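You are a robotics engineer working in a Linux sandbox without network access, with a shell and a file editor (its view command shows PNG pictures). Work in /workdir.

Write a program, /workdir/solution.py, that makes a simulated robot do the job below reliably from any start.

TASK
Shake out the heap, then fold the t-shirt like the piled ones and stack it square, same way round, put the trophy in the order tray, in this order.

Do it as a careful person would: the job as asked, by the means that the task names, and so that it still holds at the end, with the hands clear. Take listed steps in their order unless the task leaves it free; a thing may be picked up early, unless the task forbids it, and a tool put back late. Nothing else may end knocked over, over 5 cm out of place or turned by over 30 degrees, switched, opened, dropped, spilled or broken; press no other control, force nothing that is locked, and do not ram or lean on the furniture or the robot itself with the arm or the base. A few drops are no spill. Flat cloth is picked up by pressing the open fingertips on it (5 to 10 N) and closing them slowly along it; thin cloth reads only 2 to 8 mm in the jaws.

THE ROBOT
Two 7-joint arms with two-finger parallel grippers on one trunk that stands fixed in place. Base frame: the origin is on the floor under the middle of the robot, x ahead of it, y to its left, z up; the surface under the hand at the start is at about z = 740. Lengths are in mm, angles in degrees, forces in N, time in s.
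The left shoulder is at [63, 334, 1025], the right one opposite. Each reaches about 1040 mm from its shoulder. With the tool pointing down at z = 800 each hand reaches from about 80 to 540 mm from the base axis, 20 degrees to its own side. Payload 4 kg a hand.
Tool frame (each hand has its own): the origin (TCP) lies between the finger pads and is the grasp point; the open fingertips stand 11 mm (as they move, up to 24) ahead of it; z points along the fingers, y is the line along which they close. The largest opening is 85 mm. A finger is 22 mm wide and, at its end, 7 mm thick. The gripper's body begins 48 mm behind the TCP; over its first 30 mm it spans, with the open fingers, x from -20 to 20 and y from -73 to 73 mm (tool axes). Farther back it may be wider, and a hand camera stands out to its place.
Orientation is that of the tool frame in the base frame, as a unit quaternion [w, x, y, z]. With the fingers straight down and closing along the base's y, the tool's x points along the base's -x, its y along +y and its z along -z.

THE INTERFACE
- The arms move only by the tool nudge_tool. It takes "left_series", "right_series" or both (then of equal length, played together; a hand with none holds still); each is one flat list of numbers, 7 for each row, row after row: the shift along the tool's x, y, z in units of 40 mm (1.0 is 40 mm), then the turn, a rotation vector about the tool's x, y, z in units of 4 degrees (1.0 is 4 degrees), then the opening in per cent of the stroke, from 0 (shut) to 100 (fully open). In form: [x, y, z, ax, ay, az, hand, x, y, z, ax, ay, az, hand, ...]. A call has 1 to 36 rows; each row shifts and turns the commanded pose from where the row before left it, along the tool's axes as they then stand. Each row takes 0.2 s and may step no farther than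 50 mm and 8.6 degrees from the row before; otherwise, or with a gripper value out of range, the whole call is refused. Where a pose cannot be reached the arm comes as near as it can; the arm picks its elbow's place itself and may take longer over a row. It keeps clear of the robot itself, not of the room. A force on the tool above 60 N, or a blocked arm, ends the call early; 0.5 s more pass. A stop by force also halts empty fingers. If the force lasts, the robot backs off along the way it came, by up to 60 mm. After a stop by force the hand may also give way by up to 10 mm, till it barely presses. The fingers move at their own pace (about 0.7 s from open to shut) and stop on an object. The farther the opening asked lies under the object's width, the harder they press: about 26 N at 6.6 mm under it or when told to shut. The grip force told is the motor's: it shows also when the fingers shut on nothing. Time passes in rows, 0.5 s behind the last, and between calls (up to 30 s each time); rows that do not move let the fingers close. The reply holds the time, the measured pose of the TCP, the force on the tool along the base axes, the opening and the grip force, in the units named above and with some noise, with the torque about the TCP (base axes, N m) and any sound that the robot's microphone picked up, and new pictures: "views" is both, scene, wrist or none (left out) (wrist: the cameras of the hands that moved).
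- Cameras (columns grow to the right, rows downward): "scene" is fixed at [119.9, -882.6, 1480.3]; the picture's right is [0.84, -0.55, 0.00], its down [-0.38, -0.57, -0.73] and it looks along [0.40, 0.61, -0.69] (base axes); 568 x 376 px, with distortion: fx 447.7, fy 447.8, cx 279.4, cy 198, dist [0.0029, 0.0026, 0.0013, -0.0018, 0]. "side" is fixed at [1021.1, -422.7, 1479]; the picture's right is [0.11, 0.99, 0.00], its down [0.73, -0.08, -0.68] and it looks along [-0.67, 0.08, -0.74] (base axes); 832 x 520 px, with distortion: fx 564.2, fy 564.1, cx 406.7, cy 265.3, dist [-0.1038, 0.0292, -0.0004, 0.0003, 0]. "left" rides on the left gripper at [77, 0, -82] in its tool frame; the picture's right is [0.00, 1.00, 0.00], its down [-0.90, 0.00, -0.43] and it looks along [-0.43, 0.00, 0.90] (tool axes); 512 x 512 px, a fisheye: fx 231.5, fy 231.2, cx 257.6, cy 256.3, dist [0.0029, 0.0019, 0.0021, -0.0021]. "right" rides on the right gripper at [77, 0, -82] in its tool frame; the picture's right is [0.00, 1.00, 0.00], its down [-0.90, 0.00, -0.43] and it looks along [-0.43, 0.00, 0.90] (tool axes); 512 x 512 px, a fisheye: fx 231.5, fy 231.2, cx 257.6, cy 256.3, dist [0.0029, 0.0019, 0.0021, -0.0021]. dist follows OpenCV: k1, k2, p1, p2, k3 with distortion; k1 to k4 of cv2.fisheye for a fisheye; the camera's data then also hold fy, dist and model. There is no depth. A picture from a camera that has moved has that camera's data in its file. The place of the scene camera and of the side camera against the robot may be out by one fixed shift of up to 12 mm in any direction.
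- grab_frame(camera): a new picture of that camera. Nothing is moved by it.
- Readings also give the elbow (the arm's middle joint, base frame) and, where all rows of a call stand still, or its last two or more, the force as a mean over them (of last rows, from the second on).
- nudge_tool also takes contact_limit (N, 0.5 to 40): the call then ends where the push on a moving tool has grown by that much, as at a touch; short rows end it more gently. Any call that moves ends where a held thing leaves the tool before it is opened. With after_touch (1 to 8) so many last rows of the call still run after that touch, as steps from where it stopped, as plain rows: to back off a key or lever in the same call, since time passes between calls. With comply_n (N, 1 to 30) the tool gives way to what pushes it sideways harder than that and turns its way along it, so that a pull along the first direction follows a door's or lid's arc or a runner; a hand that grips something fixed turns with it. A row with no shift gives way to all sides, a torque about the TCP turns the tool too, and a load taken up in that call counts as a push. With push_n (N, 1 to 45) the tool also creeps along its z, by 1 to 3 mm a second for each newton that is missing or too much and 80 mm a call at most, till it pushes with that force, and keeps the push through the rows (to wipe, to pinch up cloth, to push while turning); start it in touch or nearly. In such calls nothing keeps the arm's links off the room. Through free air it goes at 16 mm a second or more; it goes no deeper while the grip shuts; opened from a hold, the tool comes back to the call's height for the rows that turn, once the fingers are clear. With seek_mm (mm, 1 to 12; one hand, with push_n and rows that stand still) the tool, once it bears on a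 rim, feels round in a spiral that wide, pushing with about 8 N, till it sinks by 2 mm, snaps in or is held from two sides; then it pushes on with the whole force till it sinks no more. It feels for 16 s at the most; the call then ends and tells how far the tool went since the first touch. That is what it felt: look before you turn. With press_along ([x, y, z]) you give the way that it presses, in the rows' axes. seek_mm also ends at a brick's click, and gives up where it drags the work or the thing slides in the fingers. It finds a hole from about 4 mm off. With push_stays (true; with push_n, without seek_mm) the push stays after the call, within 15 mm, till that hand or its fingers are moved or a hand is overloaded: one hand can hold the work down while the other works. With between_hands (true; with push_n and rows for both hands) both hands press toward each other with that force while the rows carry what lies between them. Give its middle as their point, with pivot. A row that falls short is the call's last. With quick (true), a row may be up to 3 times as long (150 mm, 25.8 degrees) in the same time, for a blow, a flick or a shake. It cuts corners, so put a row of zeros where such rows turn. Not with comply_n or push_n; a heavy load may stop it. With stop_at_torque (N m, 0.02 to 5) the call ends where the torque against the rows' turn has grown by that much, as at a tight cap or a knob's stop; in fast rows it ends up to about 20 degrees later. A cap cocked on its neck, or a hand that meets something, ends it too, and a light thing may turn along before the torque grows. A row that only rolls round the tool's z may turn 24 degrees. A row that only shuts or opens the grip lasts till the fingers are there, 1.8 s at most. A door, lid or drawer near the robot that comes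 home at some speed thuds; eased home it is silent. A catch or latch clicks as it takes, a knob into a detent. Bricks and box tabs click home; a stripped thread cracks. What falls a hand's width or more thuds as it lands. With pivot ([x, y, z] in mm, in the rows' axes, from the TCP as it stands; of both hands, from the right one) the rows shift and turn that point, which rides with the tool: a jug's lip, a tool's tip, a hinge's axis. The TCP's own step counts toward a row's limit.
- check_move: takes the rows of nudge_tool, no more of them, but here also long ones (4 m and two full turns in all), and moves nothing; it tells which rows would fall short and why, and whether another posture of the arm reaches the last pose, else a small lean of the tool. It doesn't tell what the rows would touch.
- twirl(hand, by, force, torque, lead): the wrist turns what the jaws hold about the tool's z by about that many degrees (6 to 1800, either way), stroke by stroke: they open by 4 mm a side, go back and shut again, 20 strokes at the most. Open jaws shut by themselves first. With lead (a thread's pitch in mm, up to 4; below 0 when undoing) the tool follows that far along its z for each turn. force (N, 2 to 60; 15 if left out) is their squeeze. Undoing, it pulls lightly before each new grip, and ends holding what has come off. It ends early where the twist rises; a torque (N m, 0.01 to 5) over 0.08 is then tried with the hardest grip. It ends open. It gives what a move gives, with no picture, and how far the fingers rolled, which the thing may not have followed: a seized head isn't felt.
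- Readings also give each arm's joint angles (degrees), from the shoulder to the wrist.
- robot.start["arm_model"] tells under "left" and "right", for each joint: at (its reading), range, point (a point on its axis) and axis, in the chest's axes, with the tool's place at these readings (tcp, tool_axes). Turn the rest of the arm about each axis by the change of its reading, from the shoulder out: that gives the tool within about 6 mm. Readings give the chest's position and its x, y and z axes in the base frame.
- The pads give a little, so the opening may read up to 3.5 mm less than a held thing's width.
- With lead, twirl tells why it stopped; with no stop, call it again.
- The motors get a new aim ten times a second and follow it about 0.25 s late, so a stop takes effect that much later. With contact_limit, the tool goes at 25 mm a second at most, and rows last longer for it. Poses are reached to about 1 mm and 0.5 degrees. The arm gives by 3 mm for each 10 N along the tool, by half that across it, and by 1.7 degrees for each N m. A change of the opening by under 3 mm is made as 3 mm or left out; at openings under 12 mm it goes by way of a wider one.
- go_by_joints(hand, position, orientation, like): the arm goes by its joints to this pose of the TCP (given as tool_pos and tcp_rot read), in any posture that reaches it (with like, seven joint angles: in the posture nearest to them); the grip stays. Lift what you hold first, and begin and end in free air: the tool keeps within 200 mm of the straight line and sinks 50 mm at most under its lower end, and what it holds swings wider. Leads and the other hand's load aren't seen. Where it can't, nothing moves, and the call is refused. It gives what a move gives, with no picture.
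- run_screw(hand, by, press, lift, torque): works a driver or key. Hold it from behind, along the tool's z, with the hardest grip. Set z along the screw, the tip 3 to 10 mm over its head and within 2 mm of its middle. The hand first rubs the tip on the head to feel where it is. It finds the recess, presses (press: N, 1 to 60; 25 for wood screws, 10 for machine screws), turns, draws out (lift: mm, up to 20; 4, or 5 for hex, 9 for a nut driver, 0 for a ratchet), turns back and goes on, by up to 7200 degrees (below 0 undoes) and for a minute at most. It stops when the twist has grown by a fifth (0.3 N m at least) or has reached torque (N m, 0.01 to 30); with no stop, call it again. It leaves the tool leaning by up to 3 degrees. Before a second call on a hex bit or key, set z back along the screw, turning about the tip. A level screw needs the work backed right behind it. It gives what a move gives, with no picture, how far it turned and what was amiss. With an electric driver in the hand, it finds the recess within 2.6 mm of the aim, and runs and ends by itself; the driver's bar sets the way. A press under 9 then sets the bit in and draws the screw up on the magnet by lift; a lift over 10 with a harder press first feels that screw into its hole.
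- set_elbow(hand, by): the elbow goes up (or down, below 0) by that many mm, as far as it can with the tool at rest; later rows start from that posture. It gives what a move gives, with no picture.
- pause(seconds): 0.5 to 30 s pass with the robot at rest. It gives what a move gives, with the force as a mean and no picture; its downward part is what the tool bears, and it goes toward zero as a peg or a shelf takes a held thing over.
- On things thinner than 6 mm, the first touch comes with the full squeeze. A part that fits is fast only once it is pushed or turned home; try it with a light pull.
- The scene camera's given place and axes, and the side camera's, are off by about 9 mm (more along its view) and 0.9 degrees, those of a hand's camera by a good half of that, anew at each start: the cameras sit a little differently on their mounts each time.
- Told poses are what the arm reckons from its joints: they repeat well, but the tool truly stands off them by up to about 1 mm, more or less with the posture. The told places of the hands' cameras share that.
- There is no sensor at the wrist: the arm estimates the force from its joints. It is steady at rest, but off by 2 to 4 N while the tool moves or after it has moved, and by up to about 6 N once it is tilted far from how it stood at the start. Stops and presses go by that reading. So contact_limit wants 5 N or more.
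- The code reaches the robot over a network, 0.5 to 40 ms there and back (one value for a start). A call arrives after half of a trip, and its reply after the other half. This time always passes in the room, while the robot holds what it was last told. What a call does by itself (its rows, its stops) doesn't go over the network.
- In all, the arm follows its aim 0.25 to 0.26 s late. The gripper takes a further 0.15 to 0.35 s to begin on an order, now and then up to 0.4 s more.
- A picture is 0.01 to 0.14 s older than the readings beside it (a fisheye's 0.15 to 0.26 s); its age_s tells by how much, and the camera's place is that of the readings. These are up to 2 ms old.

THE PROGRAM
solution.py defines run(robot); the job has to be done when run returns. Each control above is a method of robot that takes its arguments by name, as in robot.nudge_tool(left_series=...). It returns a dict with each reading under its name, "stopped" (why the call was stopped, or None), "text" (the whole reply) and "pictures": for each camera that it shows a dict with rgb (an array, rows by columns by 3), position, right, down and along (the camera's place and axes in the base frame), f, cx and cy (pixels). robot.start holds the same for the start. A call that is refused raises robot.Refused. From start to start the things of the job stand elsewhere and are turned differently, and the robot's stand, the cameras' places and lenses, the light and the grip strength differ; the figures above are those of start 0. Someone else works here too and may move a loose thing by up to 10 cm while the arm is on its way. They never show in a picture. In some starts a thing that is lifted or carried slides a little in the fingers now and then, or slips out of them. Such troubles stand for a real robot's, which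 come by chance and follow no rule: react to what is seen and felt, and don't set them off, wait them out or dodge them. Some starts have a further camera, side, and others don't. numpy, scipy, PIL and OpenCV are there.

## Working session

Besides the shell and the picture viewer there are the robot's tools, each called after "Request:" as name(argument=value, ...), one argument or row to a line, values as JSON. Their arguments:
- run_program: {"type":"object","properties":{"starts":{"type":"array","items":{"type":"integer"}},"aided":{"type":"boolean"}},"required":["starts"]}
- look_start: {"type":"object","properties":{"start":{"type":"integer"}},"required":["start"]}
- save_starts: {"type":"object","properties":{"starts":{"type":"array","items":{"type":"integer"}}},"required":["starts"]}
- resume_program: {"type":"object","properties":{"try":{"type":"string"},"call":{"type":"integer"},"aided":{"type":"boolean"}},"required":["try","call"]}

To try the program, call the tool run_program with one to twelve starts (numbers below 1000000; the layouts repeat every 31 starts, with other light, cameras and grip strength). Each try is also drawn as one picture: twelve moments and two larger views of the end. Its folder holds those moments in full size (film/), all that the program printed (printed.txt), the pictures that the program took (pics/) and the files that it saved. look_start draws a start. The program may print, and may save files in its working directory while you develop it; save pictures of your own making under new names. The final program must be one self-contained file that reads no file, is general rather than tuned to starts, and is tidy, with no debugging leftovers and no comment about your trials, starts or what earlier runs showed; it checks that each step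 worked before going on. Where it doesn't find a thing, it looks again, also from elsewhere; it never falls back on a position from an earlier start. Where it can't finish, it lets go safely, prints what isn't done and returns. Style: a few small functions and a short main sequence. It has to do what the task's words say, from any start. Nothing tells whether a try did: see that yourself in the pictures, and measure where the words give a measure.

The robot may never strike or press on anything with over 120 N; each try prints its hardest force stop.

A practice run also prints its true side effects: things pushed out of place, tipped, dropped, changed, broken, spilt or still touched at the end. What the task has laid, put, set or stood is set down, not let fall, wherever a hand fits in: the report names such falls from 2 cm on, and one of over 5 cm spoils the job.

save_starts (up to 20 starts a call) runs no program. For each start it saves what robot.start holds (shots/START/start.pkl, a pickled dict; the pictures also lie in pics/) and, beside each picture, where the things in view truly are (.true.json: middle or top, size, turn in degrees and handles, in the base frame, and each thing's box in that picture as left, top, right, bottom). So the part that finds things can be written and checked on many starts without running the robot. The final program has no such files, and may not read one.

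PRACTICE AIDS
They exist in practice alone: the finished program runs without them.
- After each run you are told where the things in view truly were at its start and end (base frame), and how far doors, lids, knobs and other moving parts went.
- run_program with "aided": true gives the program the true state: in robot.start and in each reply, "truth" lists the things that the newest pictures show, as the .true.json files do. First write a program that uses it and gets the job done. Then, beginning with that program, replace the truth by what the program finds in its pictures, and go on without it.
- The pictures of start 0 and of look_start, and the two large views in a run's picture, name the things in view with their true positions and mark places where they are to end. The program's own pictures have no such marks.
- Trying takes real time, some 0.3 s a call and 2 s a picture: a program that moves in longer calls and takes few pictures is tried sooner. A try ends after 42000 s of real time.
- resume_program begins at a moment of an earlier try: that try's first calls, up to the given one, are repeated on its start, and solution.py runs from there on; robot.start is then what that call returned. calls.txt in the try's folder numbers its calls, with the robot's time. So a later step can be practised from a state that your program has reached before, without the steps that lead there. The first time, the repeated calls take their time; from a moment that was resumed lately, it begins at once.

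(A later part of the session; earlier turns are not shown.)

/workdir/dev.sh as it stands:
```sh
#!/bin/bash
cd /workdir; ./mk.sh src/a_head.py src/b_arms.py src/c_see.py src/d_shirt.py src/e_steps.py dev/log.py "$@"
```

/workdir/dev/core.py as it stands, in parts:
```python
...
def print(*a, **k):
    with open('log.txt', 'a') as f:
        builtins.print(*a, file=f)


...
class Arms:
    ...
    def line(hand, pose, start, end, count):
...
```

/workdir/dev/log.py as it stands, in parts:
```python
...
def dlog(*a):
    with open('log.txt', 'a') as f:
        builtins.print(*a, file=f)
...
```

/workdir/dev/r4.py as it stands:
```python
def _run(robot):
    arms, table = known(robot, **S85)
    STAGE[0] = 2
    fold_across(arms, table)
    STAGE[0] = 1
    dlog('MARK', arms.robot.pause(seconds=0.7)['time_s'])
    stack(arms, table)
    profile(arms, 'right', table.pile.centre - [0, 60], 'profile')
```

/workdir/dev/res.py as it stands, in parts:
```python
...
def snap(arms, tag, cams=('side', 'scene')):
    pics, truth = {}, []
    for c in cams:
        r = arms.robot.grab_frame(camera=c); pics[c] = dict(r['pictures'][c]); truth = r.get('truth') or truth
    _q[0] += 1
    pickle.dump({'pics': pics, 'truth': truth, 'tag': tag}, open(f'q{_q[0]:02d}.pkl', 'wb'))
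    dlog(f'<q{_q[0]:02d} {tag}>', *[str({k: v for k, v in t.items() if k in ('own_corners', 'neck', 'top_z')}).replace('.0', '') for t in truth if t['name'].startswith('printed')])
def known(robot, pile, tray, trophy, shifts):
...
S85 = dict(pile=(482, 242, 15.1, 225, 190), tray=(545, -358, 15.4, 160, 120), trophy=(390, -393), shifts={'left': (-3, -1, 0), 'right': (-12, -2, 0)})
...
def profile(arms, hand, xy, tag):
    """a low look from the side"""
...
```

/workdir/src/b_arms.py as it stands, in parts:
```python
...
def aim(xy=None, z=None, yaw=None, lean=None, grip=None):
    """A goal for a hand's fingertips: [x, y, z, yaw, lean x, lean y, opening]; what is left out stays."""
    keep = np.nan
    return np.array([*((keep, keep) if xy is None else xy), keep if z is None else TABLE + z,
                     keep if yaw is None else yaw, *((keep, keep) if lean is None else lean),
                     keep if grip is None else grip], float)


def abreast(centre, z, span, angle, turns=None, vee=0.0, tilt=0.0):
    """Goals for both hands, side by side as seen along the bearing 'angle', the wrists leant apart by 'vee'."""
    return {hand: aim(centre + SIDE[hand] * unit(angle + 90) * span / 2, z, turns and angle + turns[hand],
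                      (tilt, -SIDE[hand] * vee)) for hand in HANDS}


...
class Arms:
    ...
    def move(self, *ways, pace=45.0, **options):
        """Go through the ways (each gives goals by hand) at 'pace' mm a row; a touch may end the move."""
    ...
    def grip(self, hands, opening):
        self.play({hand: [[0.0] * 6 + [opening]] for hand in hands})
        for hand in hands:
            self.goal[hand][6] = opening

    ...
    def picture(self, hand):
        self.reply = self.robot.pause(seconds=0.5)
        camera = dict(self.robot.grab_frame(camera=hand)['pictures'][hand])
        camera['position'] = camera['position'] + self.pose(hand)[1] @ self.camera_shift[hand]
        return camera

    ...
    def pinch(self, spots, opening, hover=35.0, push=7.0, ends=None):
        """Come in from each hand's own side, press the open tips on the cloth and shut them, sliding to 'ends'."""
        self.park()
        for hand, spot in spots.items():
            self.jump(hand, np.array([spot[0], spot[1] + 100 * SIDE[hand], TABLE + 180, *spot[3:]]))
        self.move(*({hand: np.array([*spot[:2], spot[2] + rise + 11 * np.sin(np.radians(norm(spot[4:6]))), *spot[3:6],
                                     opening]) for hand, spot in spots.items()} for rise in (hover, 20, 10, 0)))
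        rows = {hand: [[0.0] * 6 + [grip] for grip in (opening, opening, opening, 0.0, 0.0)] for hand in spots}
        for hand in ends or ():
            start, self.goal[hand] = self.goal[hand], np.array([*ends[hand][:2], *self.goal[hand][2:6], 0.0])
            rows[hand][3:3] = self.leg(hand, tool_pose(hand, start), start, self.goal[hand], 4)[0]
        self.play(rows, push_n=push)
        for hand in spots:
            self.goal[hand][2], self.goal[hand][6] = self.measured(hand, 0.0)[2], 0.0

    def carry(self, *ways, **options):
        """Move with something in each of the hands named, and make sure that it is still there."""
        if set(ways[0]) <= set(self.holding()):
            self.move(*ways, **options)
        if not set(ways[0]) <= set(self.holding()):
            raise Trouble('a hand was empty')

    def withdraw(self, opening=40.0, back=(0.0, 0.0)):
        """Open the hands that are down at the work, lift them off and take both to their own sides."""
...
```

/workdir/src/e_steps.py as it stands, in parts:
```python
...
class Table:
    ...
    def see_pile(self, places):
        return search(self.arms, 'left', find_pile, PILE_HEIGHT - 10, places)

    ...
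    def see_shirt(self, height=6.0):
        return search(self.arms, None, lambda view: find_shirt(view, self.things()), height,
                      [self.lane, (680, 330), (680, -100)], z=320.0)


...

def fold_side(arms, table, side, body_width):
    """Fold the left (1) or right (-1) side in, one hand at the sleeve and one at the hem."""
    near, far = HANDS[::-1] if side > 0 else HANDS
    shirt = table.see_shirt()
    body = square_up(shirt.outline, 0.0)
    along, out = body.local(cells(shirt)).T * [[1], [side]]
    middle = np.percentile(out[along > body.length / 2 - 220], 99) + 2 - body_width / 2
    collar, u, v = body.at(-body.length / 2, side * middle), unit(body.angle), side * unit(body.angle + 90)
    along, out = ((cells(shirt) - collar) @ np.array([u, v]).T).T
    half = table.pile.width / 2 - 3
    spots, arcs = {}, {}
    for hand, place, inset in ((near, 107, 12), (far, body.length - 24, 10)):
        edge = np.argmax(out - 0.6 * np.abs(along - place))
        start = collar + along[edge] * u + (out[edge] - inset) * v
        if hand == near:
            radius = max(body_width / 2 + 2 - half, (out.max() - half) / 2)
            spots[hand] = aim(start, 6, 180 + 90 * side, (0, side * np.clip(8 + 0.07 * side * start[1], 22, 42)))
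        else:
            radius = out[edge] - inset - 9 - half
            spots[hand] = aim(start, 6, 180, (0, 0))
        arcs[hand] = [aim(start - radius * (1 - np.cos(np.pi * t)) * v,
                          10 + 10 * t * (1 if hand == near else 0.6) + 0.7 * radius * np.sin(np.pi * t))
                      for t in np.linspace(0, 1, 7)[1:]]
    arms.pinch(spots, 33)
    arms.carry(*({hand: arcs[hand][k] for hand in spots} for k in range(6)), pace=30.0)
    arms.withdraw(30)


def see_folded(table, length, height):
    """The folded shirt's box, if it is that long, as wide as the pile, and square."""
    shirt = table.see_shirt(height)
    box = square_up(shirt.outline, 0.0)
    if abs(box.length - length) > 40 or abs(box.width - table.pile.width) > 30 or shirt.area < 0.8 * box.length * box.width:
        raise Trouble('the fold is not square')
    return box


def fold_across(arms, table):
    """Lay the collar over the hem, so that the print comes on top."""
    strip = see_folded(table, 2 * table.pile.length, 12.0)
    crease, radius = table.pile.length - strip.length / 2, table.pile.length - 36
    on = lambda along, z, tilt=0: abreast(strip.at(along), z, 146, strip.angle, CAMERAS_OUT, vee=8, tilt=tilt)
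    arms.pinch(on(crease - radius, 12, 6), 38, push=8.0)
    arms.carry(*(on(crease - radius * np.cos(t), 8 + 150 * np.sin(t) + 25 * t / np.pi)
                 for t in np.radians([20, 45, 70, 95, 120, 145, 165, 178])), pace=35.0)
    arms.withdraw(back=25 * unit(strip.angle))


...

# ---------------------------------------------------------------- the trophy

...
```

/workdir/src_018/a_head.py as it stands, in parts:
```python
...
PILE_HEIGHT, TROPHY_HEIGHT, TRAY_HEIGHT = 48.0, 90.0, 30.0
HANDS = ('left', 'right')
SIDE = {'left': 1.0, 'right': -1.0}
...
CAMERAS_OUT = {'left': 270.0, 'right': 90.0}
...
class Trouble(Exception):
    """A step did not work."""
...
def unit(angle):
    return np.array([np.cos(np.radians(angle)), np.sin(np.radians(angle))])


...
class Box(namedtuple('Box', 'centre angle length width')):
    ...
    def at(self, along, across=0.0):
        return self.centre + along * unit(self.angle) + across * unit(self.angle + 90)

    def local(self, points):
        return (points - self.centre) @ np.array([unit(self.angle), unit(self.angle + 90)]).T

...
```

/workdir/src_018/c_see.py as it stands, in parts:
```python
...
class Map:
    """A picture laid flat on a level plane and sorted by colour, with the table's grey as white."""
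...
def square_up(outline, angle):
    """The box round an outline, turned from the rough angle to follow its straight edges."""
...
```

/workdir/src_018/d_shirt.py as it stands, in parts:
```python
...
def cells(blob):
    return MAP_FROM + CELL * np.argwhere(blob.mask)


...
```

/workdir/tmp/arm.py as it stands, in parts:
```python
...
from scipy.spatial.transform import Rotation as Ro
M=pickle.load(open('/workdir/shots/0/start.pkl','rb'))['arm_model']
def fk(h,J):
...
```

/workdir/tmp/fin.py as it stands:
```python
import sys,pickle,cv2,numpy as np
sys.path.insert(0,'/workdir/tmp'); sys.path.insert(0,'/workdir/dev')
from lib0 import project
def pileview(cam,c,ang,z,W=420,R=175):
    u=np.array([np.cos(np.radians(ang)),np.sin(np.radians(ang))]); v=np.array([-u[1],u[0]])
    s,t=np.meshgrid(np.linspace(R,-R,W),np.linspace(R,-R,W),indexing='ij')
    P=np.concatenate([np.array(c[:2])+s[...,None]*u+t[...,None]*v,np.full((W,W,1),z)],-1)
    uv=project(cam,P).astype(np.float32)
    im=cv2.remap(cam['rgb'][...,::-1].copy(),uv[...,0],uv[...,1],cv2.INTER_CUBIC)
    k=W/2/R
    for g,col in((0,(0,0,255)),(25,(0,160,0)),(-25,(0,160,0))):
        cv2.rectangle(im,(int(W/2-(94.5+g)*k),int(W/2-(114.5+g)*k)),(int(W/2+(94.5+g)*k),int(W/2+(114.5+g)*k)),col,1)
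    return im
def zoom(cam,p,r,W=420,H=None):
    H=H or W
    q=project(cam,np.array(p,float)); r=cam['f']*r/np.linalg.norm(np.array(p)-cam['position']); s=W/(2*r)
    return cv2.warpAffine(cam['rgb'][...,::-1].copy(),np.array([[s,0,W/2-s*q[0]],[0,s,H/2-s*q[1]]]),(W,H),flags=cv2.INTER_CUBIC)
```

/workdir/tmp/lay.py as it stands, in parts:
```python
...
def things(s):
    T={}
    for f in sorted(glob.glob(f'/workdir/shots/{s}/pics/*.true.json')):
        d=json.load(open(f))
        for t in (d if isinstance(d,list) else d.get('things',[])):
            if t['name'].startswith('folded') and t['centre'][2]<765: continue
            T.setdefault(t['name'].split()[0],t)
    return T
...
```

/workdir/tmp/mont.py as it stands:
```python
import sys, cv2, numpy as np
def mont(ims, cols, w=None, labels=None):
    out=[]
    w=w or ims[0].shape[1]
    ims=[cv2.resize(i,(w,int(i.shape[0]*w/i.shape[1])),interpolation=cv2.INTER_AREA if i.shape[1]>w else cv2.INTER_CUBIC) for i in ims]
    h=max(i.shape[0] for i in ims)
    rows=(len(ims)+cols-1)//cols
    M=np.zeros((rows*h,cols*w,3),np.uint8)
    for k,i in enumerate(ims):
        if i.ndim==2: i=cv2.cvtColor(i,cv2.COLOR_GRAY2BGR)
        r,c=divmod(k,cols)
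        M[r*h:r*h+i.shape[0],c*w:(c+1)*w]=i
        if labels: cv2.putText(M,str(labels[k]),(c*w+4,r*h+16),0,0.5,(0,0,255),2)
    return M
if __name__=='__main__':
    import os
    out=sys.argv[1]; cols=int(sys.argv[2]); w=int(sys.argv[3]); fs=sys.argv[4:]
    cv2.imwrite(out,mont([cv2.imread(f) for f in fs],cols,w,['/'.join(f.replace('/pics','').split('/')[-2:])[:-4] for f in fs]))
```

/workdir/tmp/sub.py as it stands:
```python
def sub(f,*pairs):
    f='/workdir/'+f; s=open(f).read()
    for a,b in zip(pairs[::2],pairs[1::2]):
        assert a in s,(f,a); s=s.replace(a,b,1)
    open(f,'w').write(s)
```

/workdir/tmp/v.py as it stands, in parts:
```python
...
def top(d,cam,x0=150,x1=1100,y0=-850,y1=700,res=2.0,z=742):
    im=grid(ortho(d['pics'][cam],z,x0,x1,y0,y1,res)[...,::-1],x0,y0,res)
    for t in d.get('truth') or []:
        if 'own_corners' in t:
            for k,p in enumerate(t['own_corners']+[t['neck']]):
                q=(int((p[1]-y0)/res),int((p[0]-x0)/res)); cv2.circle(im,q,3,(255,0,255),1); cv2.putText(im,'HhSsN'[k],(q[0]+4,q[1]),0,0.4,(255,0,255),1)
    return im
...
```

View /workdir/tmp/a.jpg

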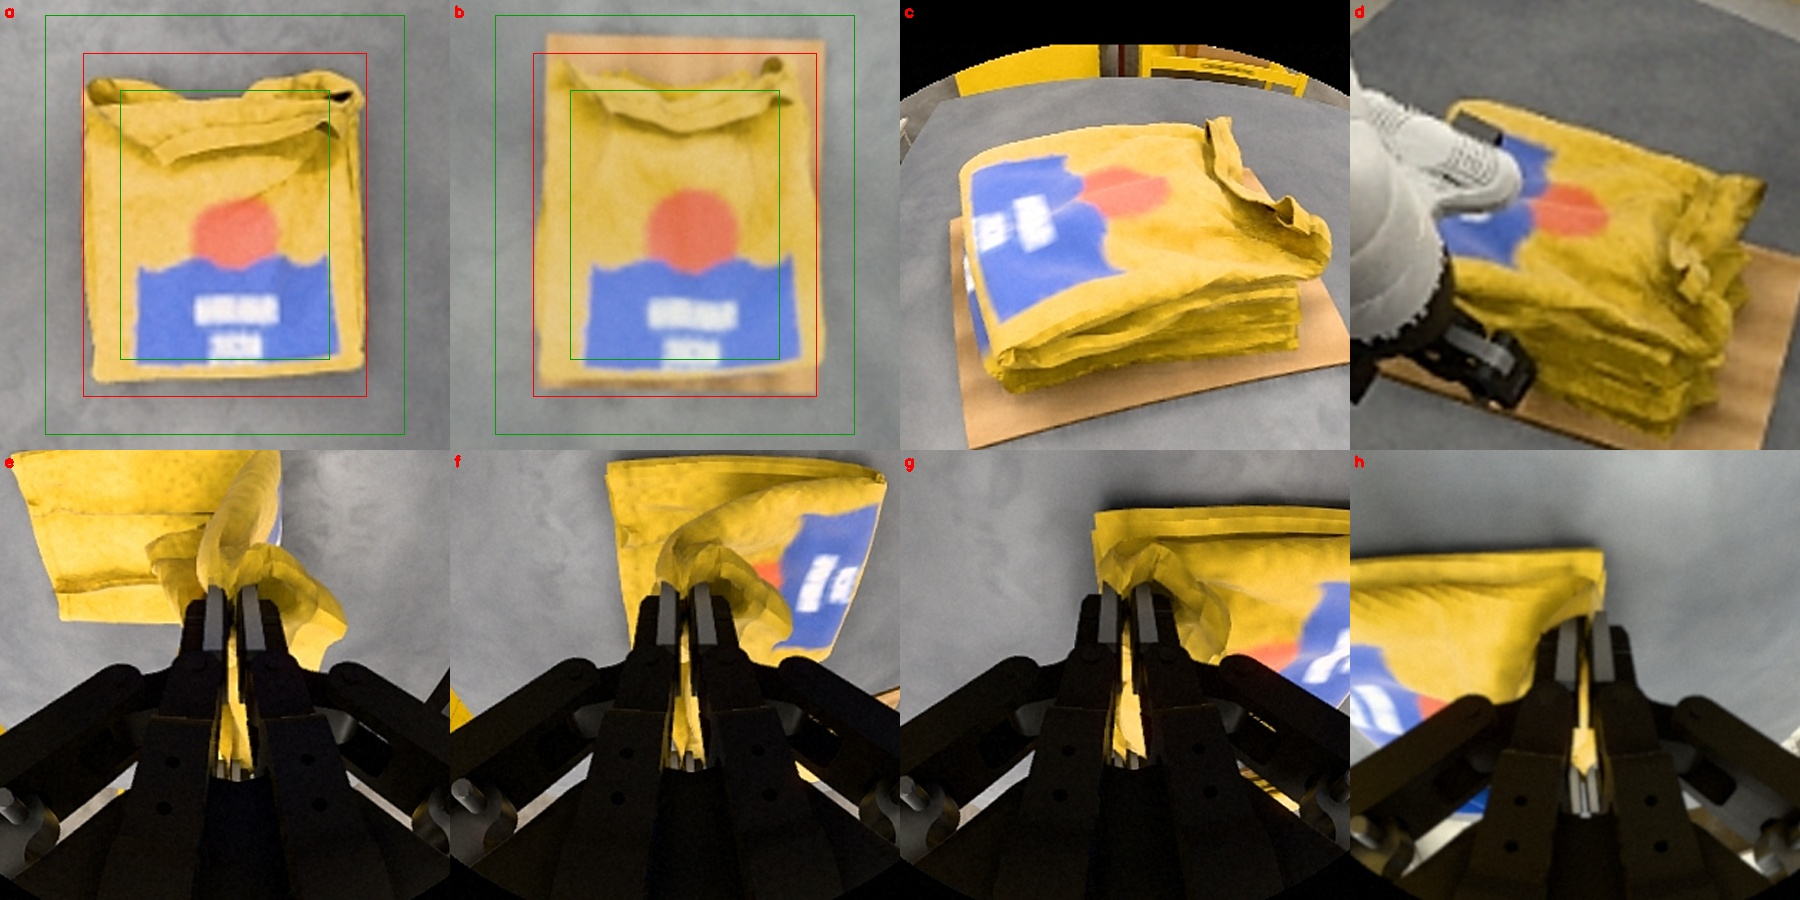

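```bash
cd /workdir && cd tmp && python3 - <<'E'
from sub import sub
sub('src/e_steps.py', '''    crease, radius = table.pile.length - strip.length / 2, table.pile.length - 36
''','''    crease, radius = table.pile.length - 12 - strip.length / 2, table.pile.length - 12 - 34
''', '''    arms.withdraw(back=25 * unit(strip.angle))
''','''    arms.grip(HANDS, 30.0)
    arms.move(on(crease + radius + 10, 90))
    snap(arms, 'released', ('side', 'scene', 'left', 'right'))
    arms.grip(HANDS, 0.0)
    stroke = lambda along, z: abreast(strip.at(crease + radius + along), z, 130, strip.angle, vee=8)
    arms.move(stroke(-75, 85), stroke(-70, 26), stroke(15, 24), stroke(50, 24), stroke(55, 60), pace=30.0)
    snap(arms, 'stroked', ('side', 'scene', 'left', 'right'))
    arms.withdraw()
''')
E
cd ..; sed -i 's/STAGE\[0\] = [12]/STAGE[0] = 0/' dev/r4.py; ./dev.sh dev/res.py dev/r4.py
```

```text
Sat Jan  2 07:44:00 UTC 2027
```

Request:
resume_program(
  try="021_start85",
  call=102,
  aided=true,
)

```text
start 85: the program ran to its end; ended at 396 s after 60 calls; force stops 0; side effects: none; picture: runs/023_start85/film.png
truly, at the start (base frame, mm): printed yellow t-shirt middle [457.0, -49.0, 772.0], its own corners (two of the hem, then the upper outer ends) [[536.0, -45.0, 741.0], [464.0, -54.0, 741.0], [408.0, 49.0, 741.0], [512.0, -126.0, 741.0]], the middle of its top edge [373.0, -27.0, 745.0], 20% lying open; trophy middle [390.0, -393.0, 785.0], turned -161.0 degrees; order tray top [545.0, -358.0, 744.0], turned -75.0 degrees; order tray middle [545.0, -358.0, 755.0], turned -75.0 degrees; folded yellow t-shirt middle [481.0, 242.0, 777.0], turned -75.0 degrees; folded yellow t-shirt middle [494.0, 243.0, 756.0], turned -77.0 degrees; shirt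 board middle [488.0, 240.0, 743.0], turned -76.0 degrees
truly, at the end (base frame, mm): printed yellow t-shirt middle [466.0, 244.0, 804.0], its own corners (two of the hem, then the upper outer ends) [[531.0, 291.0, 794.0], [553.0, 235.0, 797.0], [500.0, 191.0, 802.0], [462.0, 278.0, 815.0]], the middle of its top edge [559.0, 254.0, 789.0], 26% lying open; trophy middle [390.0, -393.0, 785.0], turned -161.0 degrees; order tray top [545.0, -358.0, 744.0], turned -75.0 degrees; folded yellow t-shirt middle [481.0, 242.0, 777.0], turned -74.0 degrees; folded yellow t-shirt middle [494.0, 243.0, 756.0], turned -77.0 degrees; order tray middle [545.0, -358.0, 755.0], turned -75.0 degrees; shirt board middle [488.0, 240.0, 743.0], turned -76.0 degrees
```

```bash
cd /workdir; cut -c1-200 runs/023_start85/log.txt | grep -v '^<p' | sed 's/J\[[^]]*\]//g'; cat > tmp/e.py <<'E'
# e.py RUNDIR : packet, final pile and profile of a resumed try
import pickle,glob,cv2,numpy as np,sys,re
sys.path.insert(0,'/workdir/tmp'); sys.path.insert(0,'/workdir/dev')
from fin import zoom,pileview
from mont import mont
d=f'/workdir/runs/{sys.argv[1]}/'
ps=sorted(glob.glob(d+'p*.pkl')); qs=sorted(glob.glob(d+'q*.pkl'))
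def L(p):
    P=pickle.load(open(p,'rb')); return P['pics'],{t['name'].split()[0]:t for t in P['truth'] if not(t['name'].startswith('folded') and t['centre'][2]<765)}
c,t=L(ps[-3]); ims=[pileview(list(c.values())[0],t['printed']['centre'],0,762,450,150)]
c,t=L(ps[-1]); T=t['folded']; ims.append(pileview(c['left'],T['centre'],T['yaw']+90,805,450,150)); print(t['printed'])
c,t=L(qs[-1]); ims+=[zoom(c['right'],(*T['centre'][:2],800),150,450), zoom(c['scene'],(*T['centre'][:2],800),150,450)]
for a in sys.argv[2:]:
    n,cam=a.split(':'); c,t=L(d+f'q{int(n):02d}.pkl'); ims.append(zoom(c[cam],t['printed']['centre'],170,450) if cam in('side','scene') else c[cam]['rgb'][...,::-1].copy())
cv2.imwrite('/workdir/tmp/a.jpg',mont(ims,4,450,['packet','pile','','']+sys.argv[2:]))
E
python3 tmp/e.py 023_start85 1:scene 1:right 2:scene 2:right
```

```text
lane [ 530. -104.] left_end 43 shift {'left': array([-3., -1.,  0.]), 'right': array([-12.,  -2.,   0.])}
== fold_across
    find_shirt [541. -97.] area 80508.0 print 0.0 box [537. -97.] 0.6 436x193 {'centre': [524, -99, 748], 'top_z': 774, 'own_corners': [[745, -48, 761], [745, -133, 756], [436, -151, 749], [430, -58, 
[pinch 7r] t=303.7 real=45  | l [352,-25,14] F[1,2,0] w32.8  | r [353,-172,14] F[0,0,1] w32.4  | c153 sw7,7
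[pinch 5r] t=310.0 real=253  | l [355,-29,5] F[0,0,8] w7.2  | r [355,-171,6] F[-1,-1,8] w3.2  | c149 sw6,6
[_staged_carry 19r] t=315.1 real=376  | l [709,-20,32] F[0,1,0] w2.0  | r [711,-167,35] F[0,1,1] w3.2  | c153 sw19,21
[grip 1r] t=316.9 real=415  | l [709,-20,32] F[0,1,0] w25.2  | r [711,-167,35] F[0,2,1] w25.2  | c153 sw19,21
[fold_across 2r] t=317.8 real=438  | l [720,-22,91] F[-1,0,-1] w25.2  | r [722,-168,91] F[-2,0,-1] w25.2  | c153 sw18,21
<q01 released> {'top_z': 781, 'own_corners': [[739, -50, 758], [737, -133, 756], [662, -155, 757], [665, -57, 759]], 'neck': [742, -113, 748]}
[grip 1r] t=319.2 real=463  | l [721,-22,90] F[-1,0,-1] w0.0  | r [722,-167,90] F[-1,1,0] w0.0  | c153 sw18,21
[fold_across 12r] t=322.4 real=520  | l [766,-29,60] F[0,1,-1] w0.0  | r [768,-159,61] F[-1,0,0] w0.0  | c139 sw19,21
<q02 stroked> {'top_z': 781, 'own_corners': [[812, -52, 755], [809, -125, 755], [745, -150, 755], [741, -55, 759]], 'neck': [813, -111, 746]}
[grip 1r] t=323.9 real=533  | l [766,-29,60] F[0,1,-1] w34.0  | r [768,-159,60] F[-1,0,0] w34.0  | c139 sw19,21
[withdraw 6r] t=325.8 real=535  | l [766,60,180] F[1,1,0] w85.1  | r [767,-250,180] F[-1,1,0] w85.1  | c318 sw21,22
MARK 327.0
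== stack
    find_pile [481. 242.] 14.6 224x189 {'centre': [481.0, 242.0, 777.0], 'yaw': -75.0}
    find_shirt [717. -92.] area 35940.0 print 6752.0 box [717. -92.] 0.1 194x188 {'centre': [723, -94, 755], 'top_z': 781, 'own_corners': [[812, -52, 755], [809, -125, 755], [745, -150, 755], [741, -5
    find_shirt [730. -92.] area 36808.0 print 6744.0 box [734. -92.] -0.3 213x188 {'centre': [723, -94, 755], 'top_z': 781, 'own_corners': [[812, -52, 755], [809, -125, 755], [745, -150, 755], [741, -
[pinch 7r] t=359.1 real=587  | l [786,-9,26] F[1,0,0] w47.2  | r [786,-178,25] F[0,1,2] w46.8  | c185 sw15,14
[pinch 9r] t=362.0 real=669  | l [790,-32,13] F[1,2,4] w4.9  | r [787,-157,13] F[0,-1,4] w4.0  | c141 sw15,14
[_staged_carry 21r] t=366.7 real=811  | l [392,289,221] F[0,0,-1] w4.9  | r [428,157,224] F[-1,0,0] w4.0  | c150 sw2,11
[_staged_carry 9r] t=369.1 real=909  | l [512,321,64] F[-1,0,1] w4.9  | r [547,191,65] F[-1,0,2] w4.0  | c147 sw6,14
[grip 1r] t=370.4 real=955  | l [512,321,63] F[0,0,0] w38.9  | r [546,191,65] F[-1,0,0] w38.9  | c148 sw6,14
[withdraw 6r] t=372.1 real=975  | l [513,411,180] F[0,0,-2] w84.8  | r [547,99,180] F[0,1,0] w85.1  | c330 sw4,14
<q03 profile> {'top_z': 831, 'own_corners': [[531, 291, 794], [553, 235, 797], [500, 191, 802], [462, 278, 815]], 'neck': [559, 254, 789]}
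[profile 4r] t=386.1 real=994  | l [400,470,330] F[0,0,0] w84.8  | r [480,42,251] F[-2,1,1] w85.1  | c456 sw19,48
END OK
{'name': 'printed yellow t-shirt', 'centre': [466.0, 244.0, 804.0], 'corners': [[541.0, 340.0, 801.0], [359.0, 315.0, 793.0], [396.0, 140.0, 810.0], [597.0, 201.0, 801.0]], 'top_z': 831.0, 'own_corners': [[531.0, 291.0, 794.0], [553.0, 235.0, 797.0], [500.0, 191.0, 802.0], [462.0, 278.0, 815.0]], 'lies_open': 0.26, 'neck': [559.0, 254.0, 789.0]}
```

View /workdir/tmp/a.jpg

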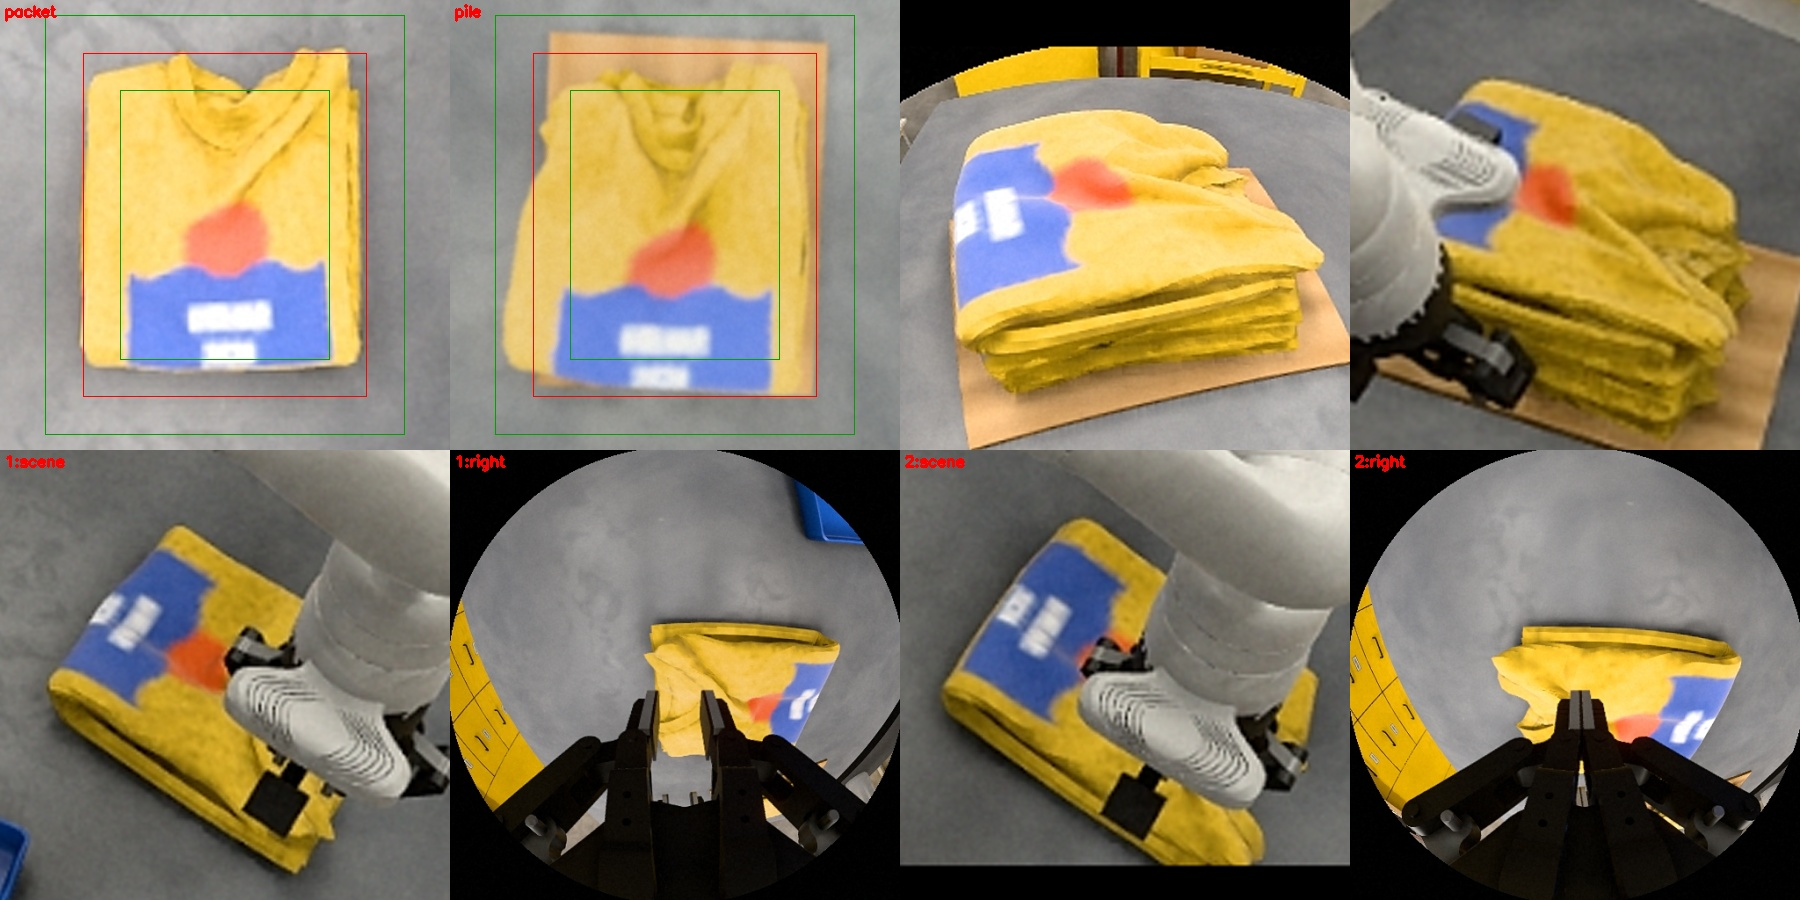

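```bash
cd /workdir && cd tmp && python3 - <<'E'
from sub import sub
s=open('../src/e_steps.py').read()
a=s.index('def fold_side'); b=s.index('# ---------------------------------------------------------------- the trophy')
s=s[:a]+'''def fold_side(arms, table, side, body_width):
    """Fold the left (1) or right (-1) side in, one hand at the sleeve and one at the hem."""
    near, far = HANDS[::-1] if side > 0 else HANDS
    shirt = table.see_shirt()
    body = square_up(shirt.outline, 0.0)
    along, out = body.local(cells(shirt)).T * [[1], [side]]
    middle = np.percentile(out[along > body.length / 2 - 220], 99) + 2 - body_width / 2
    axis, inward = body._replace(centre=body.at(-body.length / 2, side * middle)), -side * unit(body.angle + 90)
    along, out = axis.local(cells(shirt)).T * [[1], [side]]
    half, spots, arcs = table.pile.width / 2 - 5, {}, {}
    for hand, place in ((near, 107), (far, body.length - 24)):
        edge = np.argmax(out - 0.6 * np.abs(along - place))
        start = axis.at(along[edge], side * (out[edge] - 11))
        radius = (body_width / 2 if hand == near else out[edge] - 11) - half - 8
        lean = side * np.clip(8 + 0.07 * side * start[1], 22, 42)
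        spots[hand] = aim(start, 6, 180 + 90 * side, (0, lean)) if hand == near else aim(start, 6, 180, (0, 0))
        arcs[hand] = [aim(start + radius * (1 - np.cos(t)) * inward, 10 + 3 * t + 0.7 * radius * np.sin(t))
                      for t in np.linspace(0, np.pi, 7)[1:]]
    arms.pinch(spots, 33)
    arms.carry(*({hand: arcs[hand][k] for hand in HANDS} for k in range(6)), pace=30.0)
    excess = {}
    for hand, (start, end) in ((near, (20, 200)), (far, (body.length - 90, body.length))):
        view = Map(arms.picture(hand), 10.0)
        along, out = axis.local(view.xy[view.warm]).T * [[1], [side]]
        excess[hand] = np.percentile(out[(along > start) & (along < end) & (out > half - 30) & (out < half + 45)], 95) - half
    dlog('excess', excess, 'axis', axis.centre, axis.angle)
    arms.carry({hand: aim(arms.goal[hand][:2] + 2 * np.clip(excess[hand], -8, 25) * inward, 17) for hand in HANDS}, pace=15.0)
    arms.withdraw(30)


def see_folded(table, length, height):
    """The folded shirt's box, if it is that long, as wide as the pile, and square."""
    shirt = table.see_shirt(height)
    box = square_up(shirt.outline, 0.0)
    if abs(box.length - length) > 40 or abs(box.width - table.pile.width) > 30 or shirt.area < 0.8 * box.length * box.width:
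        raise Trouble('the fold is not square')
    return box


def fold_across(arms, table):
    """Lay the collar over the hem, so that the print comes on top."""
    strip = see_folded(table, 2 * table.pile.length, 12.0)
    crease = min(table.pile.length - 5 - strip.length / 2, 8)
    radius = strip.length / 2 + crease - 32
    on = lambda along, z, span, tilt=0: abreast(strip.at(along), z, span, strip.angle, CAMERAS_OUT, vee=8, tilt=tilt)
    arms.pinch(on(crease - radius, 12, strip.width - 44, 6), 38, push=8.0)
    arms.carry(*(on(crease - radius * np.cos(t), 8 + 150 * np.sin(t) + 25 * t / np.pi, strip.width - 38)
                 for t in np.radians([20, 45, 70, 95, 120, 145, 165, 178])), pace=35.0)
    arms.withdraw(30)


def stack(arms, table):
    """Take the folded shirt by both sides near its shoulders, and draw it onto the pile."""
    pile = table.pile = table.see_pile([table.pile.centre, (560, 60), (560, 400)])
    packet = see_folded(table, pile.length, 22.0)
    hold, span = packet.length / 2 - 62, packet.width - 48

    def on(box, along, z, wider=0.0, tilt=0.0, grip=None):
        across = {hand: SIDE[hand] * unit(box.angle + 90) for hand in HANDS}
        return {hand: aim(box.at(along) + across[hand] * (span + wider) / 2, z, box.angle + 180,
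                          tilt * unit(box.angle) - 18 * across[hand], grip) for hand in HANDS}

    arms.pinch(on(packet, hold, 22, 30), 52, push=9.0, ends=on(packet, hold, 22))
    arms.carry(on(packet, hold - 20, 100), on(packet, hold - 90, PILE_HEIGHT + 175, tilt=10),
               on(pile, hold - 115, PILE_HEIGHT + 175, tilt=10), pace=35.0)
    arms.carry(*(on(pile, hold - back, PILE_HEIGHT + z, tilt=tilt) for back, z, tilt in ((80, 130, 10), (30, 70, 10), (0, 16, 5))), pace=25.0)
    arms.move(on(pile, hold, PILE_HEIGHT + 16, 40, 5, grip=48), pace=4.0)
    arms.withdraw(48)


'''+s[b:]
open('../src/e_steps.py','w').write(s)
sub('src/b_arms.py','start, self.goal[hand], 4)[0]','start, self.goal[hand], 8)[0]')
E
cd ..; cat > dev/r3.py <<'E'
def _run(robot):
    arms, table = known(robot, **S85)
    for side in (-1, 1):
        fold_side(arms, table, side, 318)
    fold_across(arms, table)
    stack(arms, table)
    profile(arms, 'right', table.pile.centre - [0, 60], 'profile')
E
./dev.sh dev/res.py dev/r3.py
```

```text
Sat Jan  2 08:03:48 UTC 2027
```

Request:
resume_program(
  try="018_start85",
  call=74,
  aided=true,
)

```text
start 85: the program ran to its end; ended at 314 s after 46 calls; force stops 0; side effects: order shirt is still touched; picture: runs/024_start85/film.png
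truly, at the start (base frame, mm): printed yellow t-shirt middle [457.0, -49.0, 772.0], its own corners (two of the hem, then the upper outer ends) [[536.0, -45.0, 741.0], [464.0, -54.0, 741.0], [408.0, 49.0, 741.0], [512.0, -126.0, 741.0]], the middle of its top edge [373.0, -27.0, 745.0], 20% lying open; trophy middle [390.0, -393.0, 785.0], turned -161.0 degrees; order tray top [545.0, -358.0, 744.0], turned -75.0 degrees; order tray middle [545.0, -358.0, 755.0], turned -75.0 degrees; folded yellow t-shirt middle [481.0, 242.0, 777.0], turned -75.0 degrees; folded yellow t-shirt middle [494.0, 243.0, 756.0], turned -77.0 degrees; shirt board middle [488.0, 240.0, 743.0], turned -76.0 degrees
truly, at the end (base frame, mm): printed yellow t-shirt middle [523.0, -112.0, 758.0], its own corners (two of the hem, then the upper outer ends) [[741.0, -83.0, 753.0], [732.0, -129.0, 758.0], [444.0, -170.0, 783.0], [426.0, -62.0, 755.0]], the middle of its top edge [346.0, -135.0, 790.0], 48% lying open; trophy middle [390.0, -393.0, 785.0], turned -161.0 degrees; order tray top [545.0, -358.0, 744.0], turned -75.0 degrees; order tray middle [545.0, -358.0, 755.0], turned -75.0 degrees; folded yellow t-shirt middle [481.0, 242.0, 777.0], turned -75.0 degrees; folded yellow t-shirt middle [494.0, 243.0, 756.0], turned -77.0 degrees; shirt board middle [488.0, 240.0, 743.0], turned -76.0 degrees
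```

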